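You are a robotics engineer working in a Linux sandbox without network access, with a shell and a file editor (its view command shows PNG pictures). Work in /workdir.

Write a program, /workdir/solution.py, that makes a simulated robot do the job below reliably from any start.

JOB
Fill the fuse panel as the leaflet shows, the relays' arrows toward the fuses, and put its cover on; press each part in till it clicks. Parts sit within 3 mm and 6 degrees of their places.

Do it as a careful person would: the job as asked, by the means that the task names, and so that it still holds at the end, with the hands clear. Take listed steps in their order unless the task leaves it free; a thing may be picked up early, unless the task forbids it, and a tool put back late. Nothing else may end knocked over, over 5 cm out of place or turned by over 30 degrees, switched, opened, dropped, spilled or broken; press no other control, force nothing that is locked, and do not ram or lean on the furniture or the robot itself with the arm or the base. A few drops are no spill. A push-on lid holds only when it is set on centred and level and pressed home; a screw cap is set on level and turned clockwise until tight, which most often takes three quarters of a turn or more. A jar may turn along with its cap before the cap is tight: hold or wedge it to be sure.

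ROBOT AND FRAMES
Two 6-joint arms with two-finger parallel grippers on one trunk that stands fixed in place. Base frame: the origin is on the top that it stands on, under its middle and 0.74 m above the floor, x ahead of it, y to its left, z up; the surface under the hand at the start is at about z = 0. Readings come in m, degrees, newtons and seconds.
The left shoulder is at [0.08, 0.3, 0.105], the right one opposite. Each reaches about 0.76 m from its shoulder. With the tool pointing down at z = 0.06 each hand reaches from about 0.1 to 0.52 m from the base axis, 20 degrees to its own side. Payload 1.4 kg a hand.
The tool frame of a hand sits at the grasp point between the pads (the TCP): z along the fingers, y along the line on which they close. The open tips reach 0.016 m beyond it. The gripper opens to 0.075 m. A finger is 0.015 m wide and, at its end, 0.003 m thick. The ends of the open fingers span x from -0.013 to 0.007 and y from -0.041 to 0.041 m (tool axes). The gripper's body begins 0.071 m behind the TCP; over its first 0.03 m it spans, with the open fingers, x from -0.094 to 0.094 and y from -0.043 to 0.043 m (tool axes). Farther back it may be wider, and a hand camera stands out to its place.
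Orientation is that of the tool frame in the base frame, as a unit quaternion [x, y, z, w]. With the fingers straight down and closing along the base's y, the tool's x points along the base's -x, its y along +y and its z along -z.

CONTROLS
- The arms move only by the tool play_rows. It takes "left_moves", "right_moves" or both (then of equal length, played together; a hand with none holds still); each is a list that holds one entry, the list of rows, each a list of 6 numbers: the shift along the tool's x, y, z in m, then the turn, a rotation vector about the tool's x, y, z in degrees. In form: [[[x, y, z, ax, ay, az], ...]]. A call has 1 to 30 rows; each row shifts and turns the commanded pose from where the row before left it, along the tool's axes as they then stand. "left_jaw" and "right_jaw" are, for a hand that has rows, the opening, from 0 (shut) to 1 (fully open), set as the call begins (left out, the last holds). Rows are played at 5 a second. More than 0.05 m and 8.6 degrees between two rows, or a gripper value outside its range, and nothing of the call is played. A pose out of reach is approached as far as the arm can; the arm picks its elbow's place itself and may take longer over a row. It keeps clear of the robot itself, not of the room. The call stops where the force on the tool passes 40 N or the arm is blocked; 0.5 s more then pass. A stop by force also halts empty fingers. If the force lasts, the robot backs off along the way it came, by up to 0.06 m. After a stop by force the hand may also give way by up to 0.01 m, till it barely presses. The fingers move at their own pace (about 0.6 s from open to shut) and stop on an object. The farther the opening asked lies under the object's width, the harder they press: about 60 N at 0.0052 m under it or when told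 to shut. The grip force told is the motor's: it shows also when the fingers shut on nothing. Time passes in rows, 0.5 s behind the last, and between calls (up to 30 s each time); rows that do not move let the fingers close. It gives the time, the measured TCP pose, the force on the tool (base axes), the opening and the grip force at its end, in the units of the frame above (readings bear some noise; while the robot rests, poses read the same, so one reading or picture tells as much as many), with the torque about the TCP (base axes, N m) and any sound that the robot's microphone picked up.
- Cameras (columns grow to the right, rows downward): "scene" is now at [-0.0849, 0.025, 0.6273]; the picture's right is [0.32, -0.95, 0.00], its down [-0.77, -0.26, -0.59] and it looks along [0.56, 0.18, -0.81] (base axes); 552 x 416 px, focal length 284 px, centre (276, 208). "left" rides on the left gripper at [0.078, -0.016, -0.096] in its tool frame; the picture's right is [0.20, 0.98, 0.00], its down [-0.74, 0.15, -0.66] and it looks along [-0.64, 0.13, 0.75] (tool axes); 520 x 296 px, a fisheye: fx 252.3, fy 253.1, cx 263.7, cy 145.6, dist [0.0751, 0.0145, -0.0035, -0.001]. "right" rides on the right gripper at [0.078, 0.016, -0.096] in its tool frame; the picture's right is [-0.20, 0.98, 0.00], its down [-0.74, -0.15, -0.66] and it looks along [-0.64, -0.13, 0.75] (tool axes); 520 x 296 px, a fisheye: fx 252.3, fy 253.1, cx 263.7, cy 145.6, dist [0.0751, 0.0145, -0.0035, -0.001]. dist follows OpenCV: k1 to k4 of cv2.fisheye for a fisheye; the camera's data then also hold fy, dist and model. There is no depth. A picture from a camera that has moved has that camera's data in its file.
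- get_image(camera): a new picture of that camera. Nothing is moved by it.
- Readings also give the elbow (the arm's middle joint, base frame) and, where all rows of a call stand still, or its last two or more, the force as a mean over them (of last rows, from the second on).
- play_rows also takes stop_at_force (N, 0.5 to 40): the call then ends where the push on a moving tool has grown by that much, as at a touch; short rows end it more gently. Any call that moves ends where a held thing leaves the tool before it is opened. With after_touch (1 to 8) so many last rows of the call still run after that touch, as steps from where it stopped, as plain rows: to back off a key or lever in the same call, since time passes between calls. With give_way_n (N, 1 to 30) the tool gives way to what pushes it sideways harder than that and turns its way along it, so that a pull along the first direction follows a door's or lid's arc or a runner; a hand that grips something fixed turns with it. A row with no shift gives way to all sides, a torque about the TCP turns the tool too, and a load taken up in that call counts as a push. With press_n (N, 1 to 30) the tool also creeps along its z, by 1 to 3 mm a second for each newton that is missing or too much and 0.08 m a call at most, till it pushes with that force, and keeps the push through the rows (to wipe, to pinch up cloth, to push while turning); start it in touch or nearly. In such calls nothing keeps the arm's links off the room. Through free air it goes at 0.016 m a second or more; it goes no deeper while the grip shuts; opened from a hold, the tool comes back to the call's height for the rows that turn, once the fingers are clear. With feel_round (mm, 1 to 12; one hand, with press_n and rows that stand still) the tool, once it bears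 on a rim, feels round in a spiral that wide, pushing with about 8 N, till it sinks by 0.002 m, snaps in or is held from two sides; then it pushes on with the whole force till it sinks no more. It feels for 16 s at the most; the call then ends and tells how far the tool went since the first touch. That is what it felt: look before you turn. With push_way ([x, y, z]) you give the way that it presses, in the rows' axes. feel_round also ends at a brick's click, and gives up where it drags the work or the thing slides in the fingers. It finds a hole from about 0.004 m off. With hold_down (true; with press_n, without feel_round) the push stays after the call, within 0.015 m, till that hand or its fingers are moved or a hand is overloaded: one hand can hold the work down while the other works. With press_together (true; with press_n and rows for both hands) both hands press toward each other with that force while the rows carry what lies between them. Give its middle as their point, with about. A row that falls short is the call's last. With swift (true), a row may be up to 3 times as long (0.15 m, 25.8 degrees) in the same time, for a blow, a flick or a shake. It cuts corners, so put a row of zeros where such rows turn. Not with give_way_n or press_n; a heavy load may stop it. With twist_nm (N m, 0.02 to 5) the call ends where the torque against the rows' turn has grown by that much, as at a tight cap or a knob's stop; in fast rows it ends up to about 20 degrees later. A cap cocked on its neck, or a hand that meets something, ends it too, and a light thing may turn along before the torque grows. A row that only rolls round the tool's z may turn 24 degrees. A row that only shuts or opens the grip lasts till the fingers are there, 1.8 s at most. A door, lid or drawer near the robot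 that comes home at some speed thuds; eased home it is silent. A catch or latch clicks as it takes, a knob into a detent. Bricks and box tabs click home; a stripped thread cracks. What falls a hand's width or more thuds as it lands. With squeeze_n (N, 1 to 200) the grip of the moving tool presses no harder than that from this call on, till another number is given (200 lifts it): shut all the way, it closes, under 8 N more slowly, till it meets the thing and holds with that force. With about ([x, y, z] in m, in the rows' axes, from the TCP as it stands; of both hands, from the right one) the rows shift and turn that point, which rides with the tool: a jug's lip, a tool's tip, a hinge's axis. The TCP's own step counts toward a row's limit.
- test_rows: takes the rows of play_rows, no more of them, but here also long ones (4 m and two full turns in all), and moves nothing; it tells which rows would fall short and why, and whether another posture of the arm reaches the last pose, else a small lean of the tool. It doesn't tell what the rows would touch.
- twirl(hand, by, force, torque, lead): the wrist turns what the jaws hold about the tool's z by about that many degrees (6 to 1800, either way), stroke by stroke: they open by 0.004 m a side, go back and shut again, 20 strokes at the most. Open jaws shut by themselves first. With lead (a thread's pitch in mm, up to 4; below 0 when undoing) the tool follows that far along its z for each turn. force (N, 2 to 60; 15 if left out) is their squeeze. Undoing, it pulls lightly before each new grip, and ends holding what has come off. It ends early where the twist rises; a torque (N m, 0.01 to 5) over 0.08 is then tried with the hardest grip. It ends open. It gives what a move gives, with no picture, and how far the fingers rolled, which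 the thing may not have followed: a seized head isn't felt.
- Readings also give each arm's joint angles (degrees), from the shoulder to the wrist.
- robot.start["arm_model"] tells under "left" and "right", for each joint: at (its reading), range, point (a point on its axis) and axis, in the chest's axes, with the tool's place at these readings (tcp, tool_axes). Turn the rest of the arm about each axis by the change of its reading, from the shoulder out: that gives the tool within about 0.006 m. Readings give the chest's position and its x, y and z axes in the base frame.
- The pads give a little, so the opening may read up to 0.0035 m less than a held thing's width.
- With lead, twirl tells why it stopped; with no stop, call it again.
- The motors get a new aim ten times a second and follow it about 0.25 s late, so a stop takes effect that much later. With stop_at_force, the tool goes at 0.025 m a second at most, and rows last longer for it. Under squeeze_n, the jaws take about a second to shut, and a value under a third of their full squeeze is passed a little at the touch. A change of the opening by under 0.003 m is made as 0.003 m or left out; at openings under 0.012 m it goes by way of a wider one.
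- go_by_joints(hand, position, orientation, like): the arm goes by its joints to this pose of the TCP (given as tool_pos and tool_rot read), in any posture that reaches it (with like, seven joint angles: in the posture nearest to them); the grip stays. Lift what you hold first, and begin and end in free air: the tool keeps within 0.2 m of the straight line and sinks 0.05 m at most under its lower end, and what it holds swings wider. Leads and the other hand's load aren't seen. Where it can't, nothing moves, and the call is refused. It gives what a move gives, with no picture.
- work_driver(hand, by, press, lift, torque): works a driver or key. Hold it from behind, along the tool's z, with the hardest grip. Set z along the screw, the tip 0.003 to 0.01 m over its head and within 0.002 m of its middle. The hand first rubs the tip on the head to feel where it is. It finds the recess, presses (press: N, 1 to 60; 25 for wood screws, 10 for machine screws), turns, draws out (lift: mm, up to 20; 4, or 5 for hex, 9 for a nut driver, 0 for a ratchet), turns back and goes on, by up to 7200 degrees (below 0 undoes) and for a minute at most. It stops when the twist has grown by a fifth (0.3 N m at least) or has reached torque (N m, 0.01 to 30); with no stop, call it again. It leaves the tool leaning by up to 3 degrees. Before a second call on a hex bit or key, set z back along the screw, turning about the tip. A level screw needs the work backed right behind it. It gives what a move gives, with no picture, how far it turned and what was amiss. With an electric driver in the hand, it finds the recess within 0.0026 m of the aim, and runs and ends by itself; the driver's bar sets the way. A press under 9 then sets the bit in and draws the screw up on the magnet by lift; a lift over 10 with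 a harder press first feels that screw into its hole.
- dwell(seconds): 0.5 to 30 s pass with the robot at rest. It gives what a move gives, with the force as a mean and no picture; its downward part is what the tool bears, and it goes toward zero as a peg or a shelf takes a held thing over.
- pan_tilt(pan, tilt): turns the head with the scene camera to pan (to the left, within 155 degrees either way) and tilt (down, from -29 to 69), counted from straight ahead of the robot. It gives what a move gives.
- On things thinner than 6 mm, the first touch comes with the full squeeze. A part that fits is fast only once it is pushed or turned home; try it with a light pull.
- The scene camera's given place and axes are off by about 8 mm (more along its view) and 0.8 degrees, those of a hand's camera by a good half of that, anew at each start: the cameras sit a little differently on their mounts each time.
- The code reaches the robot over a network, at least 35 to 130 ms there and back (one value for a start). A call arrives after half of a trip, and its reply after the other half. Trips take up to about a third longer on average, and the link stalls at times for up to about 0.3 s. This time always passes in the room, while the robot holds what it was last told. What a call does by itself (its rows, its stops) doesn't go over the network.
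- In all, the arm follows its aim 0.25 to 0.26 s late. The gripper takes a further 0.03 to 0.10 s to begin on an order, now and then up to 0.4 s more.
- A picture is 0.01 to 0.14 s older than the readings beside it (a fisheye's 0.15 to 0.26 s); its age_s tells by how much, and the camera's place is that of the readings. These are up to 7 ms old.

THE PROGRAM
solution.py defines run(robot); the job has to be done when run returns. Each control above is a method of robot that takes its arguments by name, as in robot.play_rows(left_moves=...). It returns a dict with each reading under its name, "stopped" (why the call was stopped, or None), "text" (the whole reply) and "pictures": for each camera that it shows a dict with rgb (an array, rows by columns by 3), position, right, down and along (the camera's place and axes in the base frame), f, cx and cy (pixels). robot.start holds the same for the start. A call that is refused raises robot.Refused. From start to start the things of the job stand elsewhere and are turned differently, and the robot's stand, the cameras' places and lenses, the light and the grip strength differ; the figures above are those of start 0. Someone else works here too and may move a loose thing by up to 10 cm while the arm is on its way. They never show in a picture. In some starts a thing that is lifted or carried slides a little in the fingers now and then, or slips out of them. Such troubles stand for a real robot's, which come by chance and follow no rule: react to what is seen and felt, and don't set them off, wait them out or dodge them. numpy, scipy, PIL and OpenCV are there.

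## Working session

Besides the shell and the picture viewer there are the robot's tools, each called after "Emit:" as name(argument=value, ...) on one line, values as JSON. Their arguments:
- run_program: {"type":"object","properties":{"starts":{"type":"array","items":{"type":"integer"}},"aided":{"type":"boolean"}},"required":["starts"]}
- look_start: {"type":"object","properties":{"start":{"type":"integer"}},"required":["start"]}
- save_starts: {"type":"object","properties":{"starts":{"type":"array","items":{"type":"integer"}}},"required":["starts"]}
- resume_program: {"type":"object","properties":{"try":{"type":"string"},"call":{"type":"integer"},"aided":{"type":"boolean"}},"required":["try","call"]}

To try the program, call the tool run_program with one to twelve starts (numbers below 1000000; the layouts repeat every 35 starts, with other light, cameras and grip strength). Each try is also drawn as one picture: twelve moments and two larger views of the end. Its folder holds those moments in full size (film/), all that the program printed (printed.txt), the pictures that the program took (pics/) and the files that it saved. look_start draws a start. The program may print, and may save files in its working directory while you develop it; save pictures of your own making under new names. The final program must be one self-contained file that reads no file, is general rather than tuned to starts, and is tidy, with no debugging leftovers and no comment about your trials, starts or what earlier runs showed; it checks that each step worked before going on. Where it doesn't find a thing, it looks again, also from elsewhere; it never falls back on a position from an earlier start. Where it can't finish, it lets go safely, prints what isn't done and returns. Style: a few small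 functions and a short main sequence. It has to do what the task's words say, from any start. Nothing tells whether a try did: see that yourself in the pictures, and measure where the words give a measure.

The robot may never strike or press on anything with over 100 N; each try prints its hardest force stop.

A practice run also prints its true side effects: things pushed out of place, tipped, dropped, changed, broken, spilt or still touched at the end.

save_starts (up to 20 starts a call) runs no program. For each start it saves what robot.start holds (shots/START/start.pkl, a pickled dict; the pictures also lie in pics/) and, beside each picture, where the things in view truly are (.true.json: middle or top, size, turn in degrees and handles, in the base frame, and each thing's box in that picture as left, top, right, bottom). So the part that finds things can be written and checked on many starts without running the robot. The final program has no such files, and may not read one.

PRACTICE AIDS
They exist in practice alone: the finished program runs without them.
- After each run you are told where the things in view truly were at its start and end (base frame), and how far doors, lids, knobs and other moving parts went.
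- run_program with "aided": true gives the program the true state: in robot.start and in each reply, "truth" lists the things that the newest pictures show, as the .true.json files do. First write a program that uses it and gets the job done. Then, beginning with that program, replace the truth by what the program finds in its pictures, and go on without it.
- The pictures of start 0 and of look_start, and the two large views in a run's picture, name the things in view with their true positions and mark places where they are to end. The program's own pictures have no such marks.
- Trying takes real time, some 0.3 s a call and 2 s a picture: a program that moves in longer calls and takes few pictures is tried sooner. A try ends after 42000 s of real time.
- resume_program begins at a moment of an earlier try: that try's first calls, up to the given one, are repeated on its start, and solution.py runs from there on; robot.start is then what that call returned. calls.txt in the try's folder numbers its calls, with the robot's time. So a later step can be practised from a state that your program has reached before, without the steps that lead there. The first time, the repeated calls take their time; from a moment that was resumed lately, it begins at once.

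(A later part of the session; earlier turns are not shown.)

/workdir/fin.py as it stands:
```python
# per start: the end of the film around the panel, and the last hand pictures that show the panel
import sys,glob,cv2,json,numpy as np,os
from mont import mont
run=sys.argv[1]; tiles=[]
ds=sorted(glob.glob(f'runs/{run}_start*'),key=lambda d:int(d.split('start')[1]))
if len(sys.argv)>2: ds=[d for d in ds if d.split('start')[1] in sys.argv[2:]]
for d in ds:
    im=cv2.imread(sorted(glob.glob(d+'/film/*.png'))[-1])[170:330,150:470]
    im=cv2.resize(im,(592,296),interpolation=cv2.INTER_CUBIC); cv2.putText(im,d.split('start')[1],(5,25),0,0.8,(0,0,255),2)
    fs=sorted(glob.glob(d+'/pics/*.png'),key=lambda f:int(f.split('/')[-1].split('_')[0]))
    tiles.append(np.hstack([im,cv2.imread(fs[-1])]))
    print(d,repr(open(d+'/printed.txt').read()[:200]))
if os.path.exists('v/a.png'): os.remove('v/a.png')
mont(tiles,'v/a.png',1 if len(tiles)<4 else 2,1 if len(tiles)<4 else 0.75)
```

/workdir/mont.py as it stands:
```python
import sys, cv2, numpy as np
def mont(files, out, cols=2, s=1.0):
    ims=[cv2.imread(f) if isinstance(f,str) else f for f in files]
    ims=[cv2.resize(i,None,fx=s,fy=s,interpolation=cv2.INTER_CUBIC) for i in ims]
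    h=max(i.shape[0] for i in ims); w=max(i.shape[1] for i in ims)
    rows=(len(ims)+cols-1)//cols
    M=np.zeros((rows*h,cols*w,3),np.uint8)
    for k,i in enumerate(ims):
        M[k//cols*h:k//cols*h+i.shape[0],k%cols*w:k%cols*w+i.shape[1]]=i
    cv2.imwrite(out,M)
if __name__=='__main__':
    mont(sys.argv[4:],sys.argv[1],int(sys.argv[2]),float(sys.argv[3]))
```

View /workdir/v/f065.png

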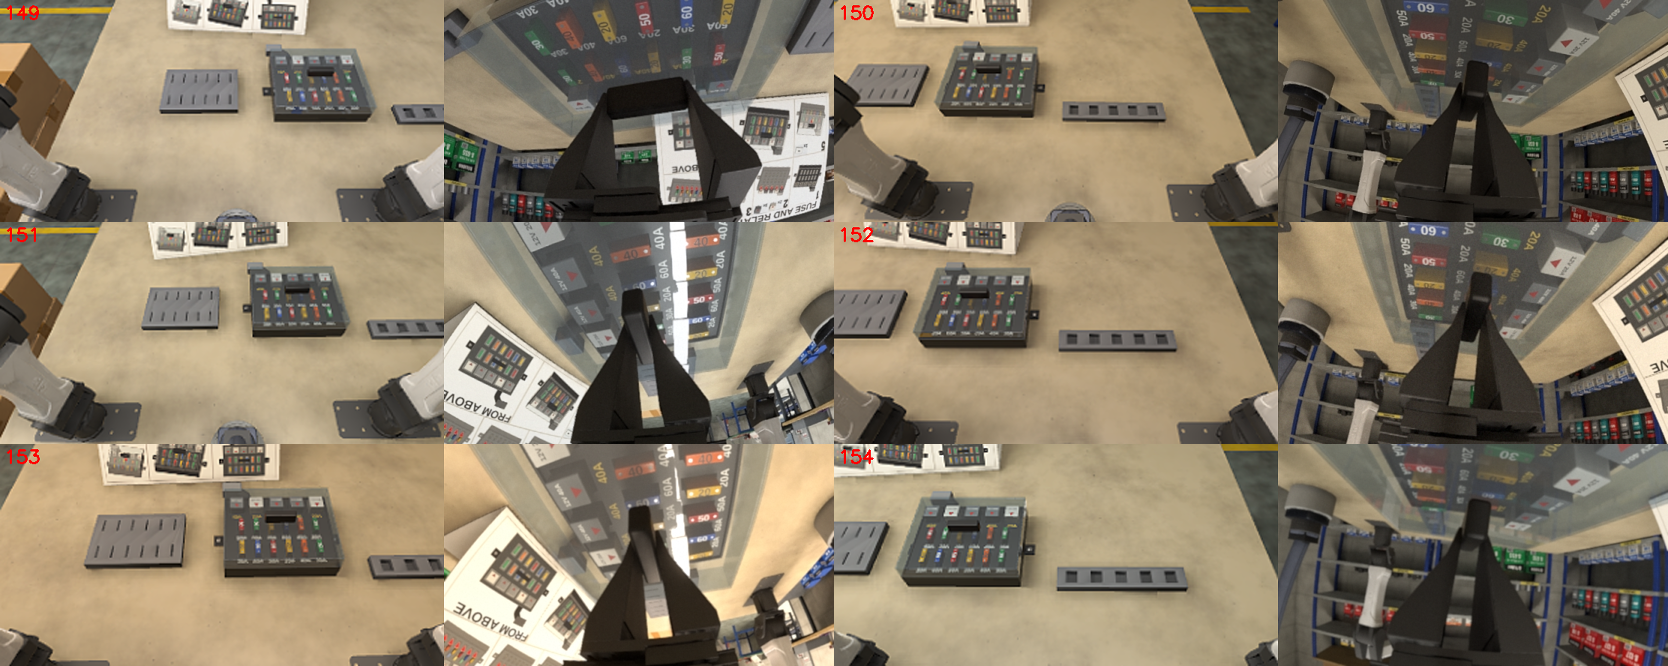

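Emit:
run_program(starts=[155,156,157,158,159,160])

```text
start 155: the program ran to its end; ended at 2827 s after 1734 calls; force stops 2, the hardest at 52 N; side effects: none; picture: runs/066_start155/film.png
truly, at the start (base frame, m): fifty amp fuse middle [0.137, 0.25, 0.005], turned 172.0 degrees; thirty amp fuse middle [0.502, 0.173, 0.005], turned -169.0 degrees; twenty amp fuse middle [0.249, 0.262, 0.005], turned -52.0 degrees; sixty amp fuse middle [0.158, 0.1, 0.005], turned 10.0 degrees; forty amp fuse middle [0.485, 0.303, 0.005], turned -87.0 degrees; thirty amp fuse middle [0.204, 0.086, 0.005], turned 84.0 degrees; twenty amp fuse middle [0.208, 0.228, 0.005], turned 114.0 degrees; sixty amp fuse middle [0.517, 0.507, 0.005], turned -63.0 degrees; fifty amp fuse middle [0.212, 0.349, 0.005], turned -31.0 degrees; twenty amp fuse middle [0.351, 0.578, 0.005], turned -155.0 degrees; forty amp fuse middle [0.223, 0.154, 0.005], turned -98.0 degrees; thirty amp fuse middle [0.454, 0.107, 0.005], turned 171.0 degrees; grey relay middle [0.498, -0.014, 0.014], turned -45.0 degrees; white relay middle [0.335, -0.133, 0.014], turned 168.0 degrees; grey relay middle [0.189, -0.001, 0.014], turned 136.0 degrees; grey relay middle [0.172, -0.061, 0.014], turned 23.0 degrees
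truly, at the end (base frame, m): fifty amp fuse middle [0.279, 0.115, 0.039], turned 90.0 degrees; thirty amp fuse middle [0.279, 0.025, 0.039], turned 90.0 degrees; twenty amp fuse middle [0.279, 0.085, 0.039], turned 90.0 degrees; sixty amp fuse middle [0.331, 0.085, 0.039], turned 90.0 degrees; forty amp fuse middle [0.279, 0.055, 0.039], turned 90.0 degrees; thirty amp fuse middle [0.331, 0.145, 0.039], turned 90.0 degrees; twenty amp fuse middle [0.331, 0.115, 0.039], turned 90.0 degrees; sixty amp fuse middle [0.279, 0.145, 0.039], turned 90.0 degrees; fifty amp fuse middle [0.331, 0.175, 0.039], turned 90.0 degrees; twenty amp fuse middle [0.279, 0.175, 0.038], turned 90.0 degrees; forty amp fuse middle [0.331, 0.055, 0.039], turned 90.0 degrees; thirty amp fuse middle [0.331, 0.025, 0.039], turned 90.0 degrees; grey relay middle [0.383, 0.058, 0.042], turned -90.0 degrees; white relay middle [0.383, 0.016, 0.041], turned -91.0 degrees; grey relay middle [0.383, 0.184, 0.042], turned -90.0 degrees; grey relay middle [0.383, 0.1, 0.042], turned -91.0 degrees

start 156: the program ran to its end; ended at 2852 s after 1856 calls; force stops 1, the hardest at 47 N; side effects: none; picture: runs/066_start156/film.png
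truly, at the start (base frame, m): fifty amp fuse middle [0.491, 0.062, 0.005], turned -157.0 degrees; thirty amp fuse middle [0.493, -0.014, 0.005], turned 164.0 degrees; twenty amp fuse middle [0.48, 0.236, 0.005], turned -36.0 degrees; sixty amp fuse middle [0.49, -0.077, 0.005], turned 120.0 degrees; forty amp fuse middle [0.432, 0.071, 0.005], turned 21.0 degrees; thirty amp fuse middle [0.188, 0.191, 0.005], turned 128.0 degrees; twenty amp fuse middle [0.101, -0.165, 0.005], turned -121.0 degrees; sixty amp fuse middle [0.219, -0.128, 0.005], turned -14.0 degrees; fifty amp fuse middle [0.326, -0.065, 0.009], turned 90.0 degrees; twenty amp fuse middle [0.359, 0.304, 0.005], turned -12.0 degrees; forty amp fuse middle [0.417, 0.163, 0.005], turned 12.0 degrees; thirty amp fuse middle [0.081, 0.029, 0.005], turned -123.0 degrees; grey relay middle [0.343, -0.365, 0.014], turned -162.0 degrees; white relay middle [0.173, -0.201, 0.014], turned -130.0 degrees; grey relay middle [0.108, -0.657, 0.014], turned -4.0 degrees; grey relay middle [0.381, -0.449, 0.014], turned -152.0 degrees
truly, at the end (base frame, m): fifty amp fuse middle [0.279, -0.185, 0.039], turned 90.0 degrees; thirty amp fuse middle [0.279, -0.275, 0.039], turned 90.0 degrees; twenty amp fuse middle [0.279, -0.215, 0.038], turned 90.0 degrees; sixty amp fuse middle [0.279, -0.155, 0.039], turned 90.0 degrees; forty amp fuse middle [0.331, -0.245, 0.038], turned 90.0 degrees; thirty amp fuse middle [0.331, -0.155, 0.04], turned 90.0 degrees; twenty amp fuse middle [0.331, -0.185, 0.038], turned 90.0 degrees; sixty amp fuse middle [0.331, -0.215, 0.039], turned 90.0 degrees; fifty amp fuse middle [0.331, -0.125, 0.038], turned 90.0 degrees; twenty amp fuse middle [0.279, -0.125, 0.039], turned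 90.0 degrees; forty amp fuse middle [0.279, -0.245, 0.039], turned 90.0 degrees; thirty amp fuse middle [0.331, -0.275, 0.038], turned 90.0 degrees; grey relay middle [0.383, -0.116, 0.041], turned -90.0 degrees; white relay middle [0.382, -0.158, 0.042], turned -90.0 degrees; grey relay middle [0.383, -0.242, 0.042], turned -90.0 degrees; grey relay middle [0.383, -0.2, 0.042], turned -90.0 degrees

start 157: the program ran to its end; ended at 2922 s after 1830 calls; force stops 0; side effects: none; picture: runs/066_start157/film.png
truly, at the start (base frame, m): fifty amp fuse middle [0.422, 0.518, 0.005], turned -138.0 degrees; thirty amp fuse middle [0.435, 0.433, 0.005], turned 31.0 degrees; twenty amp fuse middle [0.145, 0.45, 0.005], turned 69.0 degrees; sixty amp fuse middle [0.426, 0.303, 0.009], turned 0.0 degrees; forty amp fuse middle [0.209, 0.606, 0.005], turned 89.0 degrees; thirty amp fuse middle [0.489, 0.214, 0.005], turned -69.0 degrees; twenty amp fuse middle [0.16, 0.227, 0.005], turned -123.0 degrees; sixty amp fuse middle [0.499, 0.372, 0.005], turned -34.0 degrees; fifty amp fuse middle [0.474, 0.594, 0.005], turned 88.0 degrees; twenty amp fuse middle [0.201, 0.347, 0.005], turned 126.0 degrees; forty amp fuse middle [0.164, 0.485, 0.005], turned 73.0 degrees; thirty amp fuse middle [0.404, 0.632, 0.005], turned -174.0 degrees; grey relay middle [0.422, -0.243, 0.014], turned -154.0 degrees; white relay middle [0.308, -0.238, 0.014], turned 153.0 degrees; grey relay middle [0.13, -0.065, 0.014], turned -2.0 degrees; grey relay middle [0.242, -0.296, 0.014], turned -95.0 degrees
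truly, at the end (base frame, m): fifty amp fuse middle [0.331, 0.275, 0.039], turned 90.0 degrees; thirty amp fuse middle [0.331, 0.125, 0.038], turned 90.0 degrees; twenty amp fuse middle [0.279, 0.185, 0.039], turned 90.0 degrees; sixty amp fuse middle [0.331, 0.185, 0.039], turned -90.0 degrees; forty amp fuse middle [0.279, 0.155, 0.039], turned 90.0 degrees; thirty amp fuse middle [0.331, 0.245, 0.039], turned 90.0 degrees; twenty amp fuse middle [0.279, 0.275, 0.039], turned 90.0 degrees; sixty amp fuse middle [0.279, 0.245, 0.038], turned 90.0 degrees; fifty amp fuse middle [0.279, 0.215, 0.039], turned 90.0 degrees; twenty amp fuse middle [0.331, 0.215, 0.039], turned 90.0 degrees; forty amp fuse middle [0.331, 0.155, 0.039], turned 90.0 degrees; thirty amp fuse middle [0.279, 0.125, 0.039], turned -90.0 degrees; grey relay middle [0.382, 0.158, 0.042], turned -90.0 degrees; white relay middle [0.383, 0.116, 0.042], turned -90.0 degrees; grey relay middle [0.383, 0.284, 0.041], turned -90.0 degrees; grey relay middle [0.383, 0.2, 0.042], turned -90.0 degrees

start 158: the program ran to its end; ended at 3243 s after 1968 calls; force stops 4, the hardest at 54 N; side effects: none; picture: runs/066_start158/film.png
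truly, at the start (base frame, m): fifty amp fuse middle [0.478, 0.365, 0.005], turned -158.0 degrees; thirty amp fuse middle [0.353, 0.374, 0.005], turned 122.0 degrees; twenty amp fuse middle [0.494, 0.243, 0.005], turned 92.0 degrees; sixty amp fuse middle [0.193, 0.185, 0.005], turned -144.0 degrees; forty amp fuse middle [0.206, 0.655, 0.005], turned 76.0 degrees; thirty amp fuse middle [0.311, 0.334, 0.009], turned 136.0 degrees; twenty amp fuse middle [0.493, 0.545, 0.005], turned 65.0 degrees; sixty amp fuse middle [0.453, 0.665, 0.005], turned -80.0 degrees; fifty amp fuse middle [0.216, 0.515, 0.005], turned 178.0 degrees; twenty amp fuse middle [0.43, 0.513, 0.005], turned 58.0 degrees; forty amp fuse middle [0.414, 0.37, 0.005], turned -148.0 degrees; thirty amp fuse middle [0.17, 0.278, 0.005], turned -46.0 degrees; grey relay middle [0.119, 0.161, 0.014], turned 108.0 degrees; white relay middle [0.433, 0.053, 0.014], turned -30.0 degrees; grey relay middle [0.445, 0.124, 0.014], turned 159.0 degrees; grey relay middle [0.213, 0.093, 0.014], turned 87.0 degrees
truly, at the end (base frame, m): fifty amp fuse middle [0.331, 0.275, 0.038], turned 90.0 degrees; thirty amp fuse middle [0.279, 0.125, 0.039], turned 90.0 degrees; twenty amp fuse middle [0.279, 0.185, 0.039], turned 90.0 degrees; sixty amp fuse middle [0.331, 0.185, 0.039], turned 90.0 degrees; forty amp fuse middle [0.279, 0.155, 0.039], turned 90.0 degrees; thirty amp fuse middle [0.331, 0.125, 0.039], turned 90.0 degrees; twenty amp fuse middle [0.279, 0.275, 0.038], turned 90.0 degrees; sixty amp fuse middle [0.279, 0.245, 0.038], turned 90.0 degrees; fifty amp fuse middle [0.279, 0.215, 0.039], turned 90.0 degrees; twenty amp fuse middle [0.331, 0.215, 0.038], turned 90.0 degrees; forty amp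 fuse middle [0.331, 0.155, 0.039], turned 90.0 degrees; thirty amp fuse middle [0.331, 0.245, 0.038], turned 90.0 degrees; grey relay middle [0.383, 0.158, 0.042], turned -90.0 degrees; white relay middle [0.383, 0.116, 0.042], turned -90.0 degrees; grey relay middle [0.383, 0.284, 0.041], turned -90.0 degrees; grey relay middle [0.383, 0.2, 0.042], turned -91.0 degrees

start 159: the program ran to its end; ended at 2684 s after 1711 calls; force stops 1, the hardest at 40 N; side effects: none; picture: runs/066_start159/film.png
truly, at the start (base frame, m): fifty amp fuse middle [0.289, 0.332, 0.005], turned -158.0 degrees; thirty amp fuse middle [0.181, 0.195, 0.005], turned 5.0 degrees; twenty amp fuse middle [0.428, 0.061, 0.005], turned -95.0 degrees; sixty amp fuse middle [0.425, -0.144, 0.005], turned -84.0 degrees; forty amp fuse middle [0.347, -0.021, 0.005], turned -25.0 degrees; thirty amp fuse middle [0.435, 0.229, 0.005], turned 99.0 degrees; twenty amp fuse middle [0.257, -0.019, 0.009], turned 142.0 degrees; sixty amp fuse middle [0.168, -0.121, 0.005], turned -12.0 degrees; fifty amp fuse middle [0.18, 0.002, 0.005], turned 108.0 degrees; twenty amp fuse middle [0.228, 0.321, 0.005], turned -29.0 degrees; forty amp fuse middle [0.368, 0.037, 0.005], turned 135.0 degrees; thirty amp fuse middle [0.385, 0.172, 0.005], turned 121.0 degrees; grey relay middle [0.333, -0.395, 0.014], turned 87.0 degrees; white relay middle [0.16, -0.237, 0.014], turned 37.0 degrees; grey relay middle [0.14, -0.483, 0.014], turned -23.0 degrees; grey relay middle [0.384, -0.223, 0.014], turned 0.0 degrees
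truly, at the end (base frame, m): fifty amp fuse middle [0.229, -0.135, 0.039], turned 90.0 degrees; thirty amp fuse middle [0.281, -0.225, 0.039], turned 90.0 degrees; twenty amp fuse middle [0.229, -0.075, 0.038], turned 90.0 degrees; sixty amp fuse middle [0.229, -0.105, 0.039], turned -90.0 degrees; forty amp fuse middle [0.229, -0.195, 0.039], turned 90.0 degrees; thirty amp fuse middle [0.229, -0.225, 0.039], turned 90.0 degrees; twenty amp fuse middle [0.281, -0.135, 0.039], turned 90.0 degrees; sixty amp fuse middle [0.281, -0.165, 0.039], turned 90.0 degrees; fifty amp fuse middle [0.281, -0.075, 0.039], turned 90.0 degrees; twenty amp fuse middle [0.229, -0.165, 0.039], turned 90.0 degrees; forty amp fuse middle [0.281, -0.195, 0.039], turned 90.0 degrees; thirty amp fuse middle [0.281, -0.105, 0.039], turned 90.0 degrees; grey relay middle [0.333, -0.15, 0.042], turned -90.0 degrees; white relay middle [0.333, -0.234, 0.041], turned -90.0 degrees; grey relay middle [0.333, -0.192, 0.041], turned -90.0 degrees; grey relay middle [0.333, -0.066, 0.041], turned -89.0 degrees

start 160: the program ran to its end; ended at 3085 s after 1956 calls; force stops 0; side effects: none; picture: runs/066_start160/film.png
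truly, at the start (base frame, m): fifty amp fuse middle [0.488, 0.375, 0.005], turned -77.0 degrees; thirty amp fuse middle [0.303, 0.372, 0.025], turned -90.0 degrees; twenty amp fuse middle [0.36, 0.231, 0.005], turned -151.0 degrees; sixty amp fuse middle [0.195, 0.425, 0.005], turned -152.0 degrees; thirty amp fuse middle [0.453, 0.306, 0.005], turned -109.0 degrees; twenty amp fuse middle [0.127, 0.203, 0.005], turned -114.0 degrees; sixty amp fuse middle [0.421, 0.369, 0.005], turned 179.0 degrees; fifty amp fuse middle [0.426, 0.201, 0.015], turned -140.0 degrees; twenty amp fuse middle [0.139, 0.111, 0.005], turned -100.0 degrees; forty amp fuse middle [0.205, 0.235, 0.005], turned 71.0 degrees; thirty amp fuse middle [0.479, 0.237, 0.005], turned -140.0 degrees; grey relay middle [0.341, -0.361, 0.014], turned -40.0 degrees; white relay middle [0.487, 0.098, 0.014], turned 105.0 degrees; grey relay middle [0.054, -0.1, 0.014], turned 158.0 degrees; grey relay middle [0.08, 0.031, 0.014], turned -167.0 degrees; white relay middle [0.25, -0.383, 0.014], turned 43.0 degrees
truly, at the end (base frame, m): fifty amp fuse middle [0.279, 0.115, 0.039], turned -90.0 degrees; thirty amp fuse middle [0.331, 0.145, 0.038], turned -90.0 degrees; twenty amp fuse middle [0.279, 0.175, 0.039], turned 90.0 degrees; sixty amp fuse middle [0.279, 0.145, 0.039], turned 90.0 degrees; forty amp fuse middle [0.279, 0.055, 0.039], turned 90.0 degrees; thirty amp fuse middle [0.279, 0.025, 0.039], turned 90.0 degrees; twenty amp fuse middle [0.279, 0.085, 0.038], turned 90.0 degrees; fifty amp fuse middle [0.331, 0.175, 0.038], turned 90.0 degrees; forty amp fuse middle [0.331, 0.055, 0.039], turned 90.0 degrees; thirty amp fuse middle [0.331, 0.025, 0.039], turned 90.0 degrees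; grey relay middle [0.383, 0.1, 0.042], turned -91.0 degrees; white relay middle [0.383, 0.016, 0.041], turned -90.0 degrees; grey relay middle [0.383, 0.184, 0.041], turned -90.0 degrees; grey relay middle [0.383, 0.058, 0.041], turned -90.0 degrees; white relay middle [0.383, 0.142, 0.041], turned -90.0 degrees; clear cover middle [0.326, 0.1, 0.068], turned 90.0 degrees
```

```bash
cd /workdir && cmp solution.py final_065.py && cmp solution.py runs/066_start160/solution.py && echo same; python3 fin.py 066; cp v/a.png v/f066.png; grep -n "#" solution.py | cut -c1-150 | grep -v -- "-----"
```

```text
same
runs/066_start155 ''
runs/066_start156 ''
runs/066_start157 ''
runs/066_start158 ''
runs/066_start159 ''
runs/066_start160 ''
199:# The leaflet's rows in the order of its steps, each from left to right.
213:# The panel's frame lies on its top amid the middle row, with x toward the relays and y to the left.
330:# A part's frame lies in the middle of its head, with z toward the blades. A relay's arrow points along x.
335:# Points of a relay's arrow, for each of the four ways that it may point.
394:    # Where its red is clipped, orange looks yellower than it is.
403:    # In an overexposed picture the bare table is cream-coloured, or even white.
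530:# What is to be learnt of an arm: joint offsets, sag, joint scale errors, and the shifts of its camera and its base.
750:            # The jolt of a part that snaps home may stop the arm.
791:# Sections of a finger in millimetres: z, then its span along x and its thickness.
798:# The panel's body, its screw ears, its plug and the cable to the plug.
828:# Balls that cover the links: the joint that carries them, their place and their radius.
1139:    # On a side, on the next side, on its head, and upright.
1216:            # The ribs of a tray look much like a relay.
1309:# Tool axes, in a part's frame, for fingers that close along its x, y or z.
1346:        # A nearly straight elbow is too stiff to feel the way in.
1393:        # A finger may get wedged between a relay's blades.
1444:    # An arm that is swung back toward the pole is easily hemmed in.
1592:    # A flat fuse is safest to take with the fingertips brushing the table.
1705:        # The arms never agree exactly about a place, so only the arrow's side is news to the giver.
1868:        # Something may lie in the socket's way.
1960:    # At each stage: the shift toward the corner and downward (mm), the dip (degrees), the pull and the push (N).
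1986:        # The cover rests level on the lip, which tells how it sits in the fingers.
2026:    # Until they are seen, the leaflet and the cover get a wide berth.
```

View /workdir/v/f066.png

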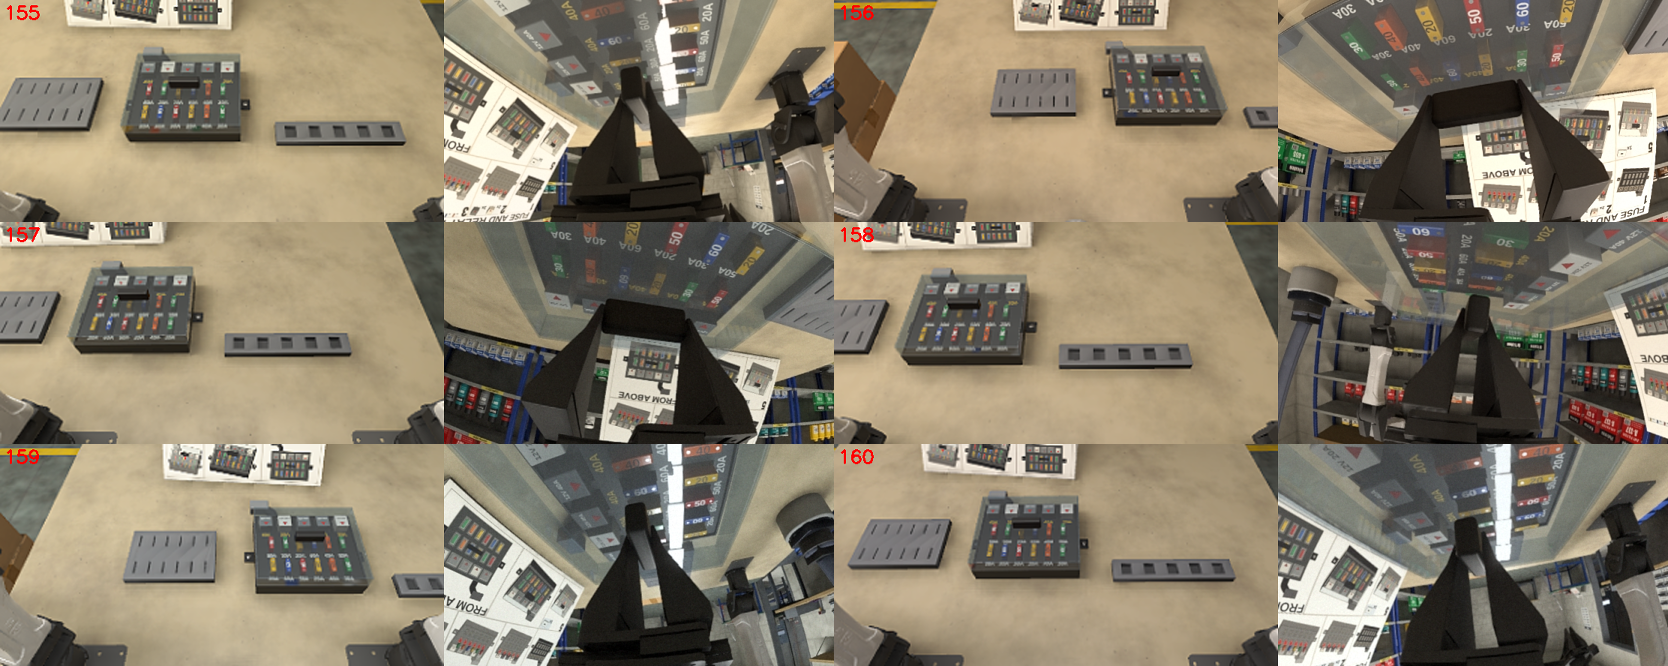

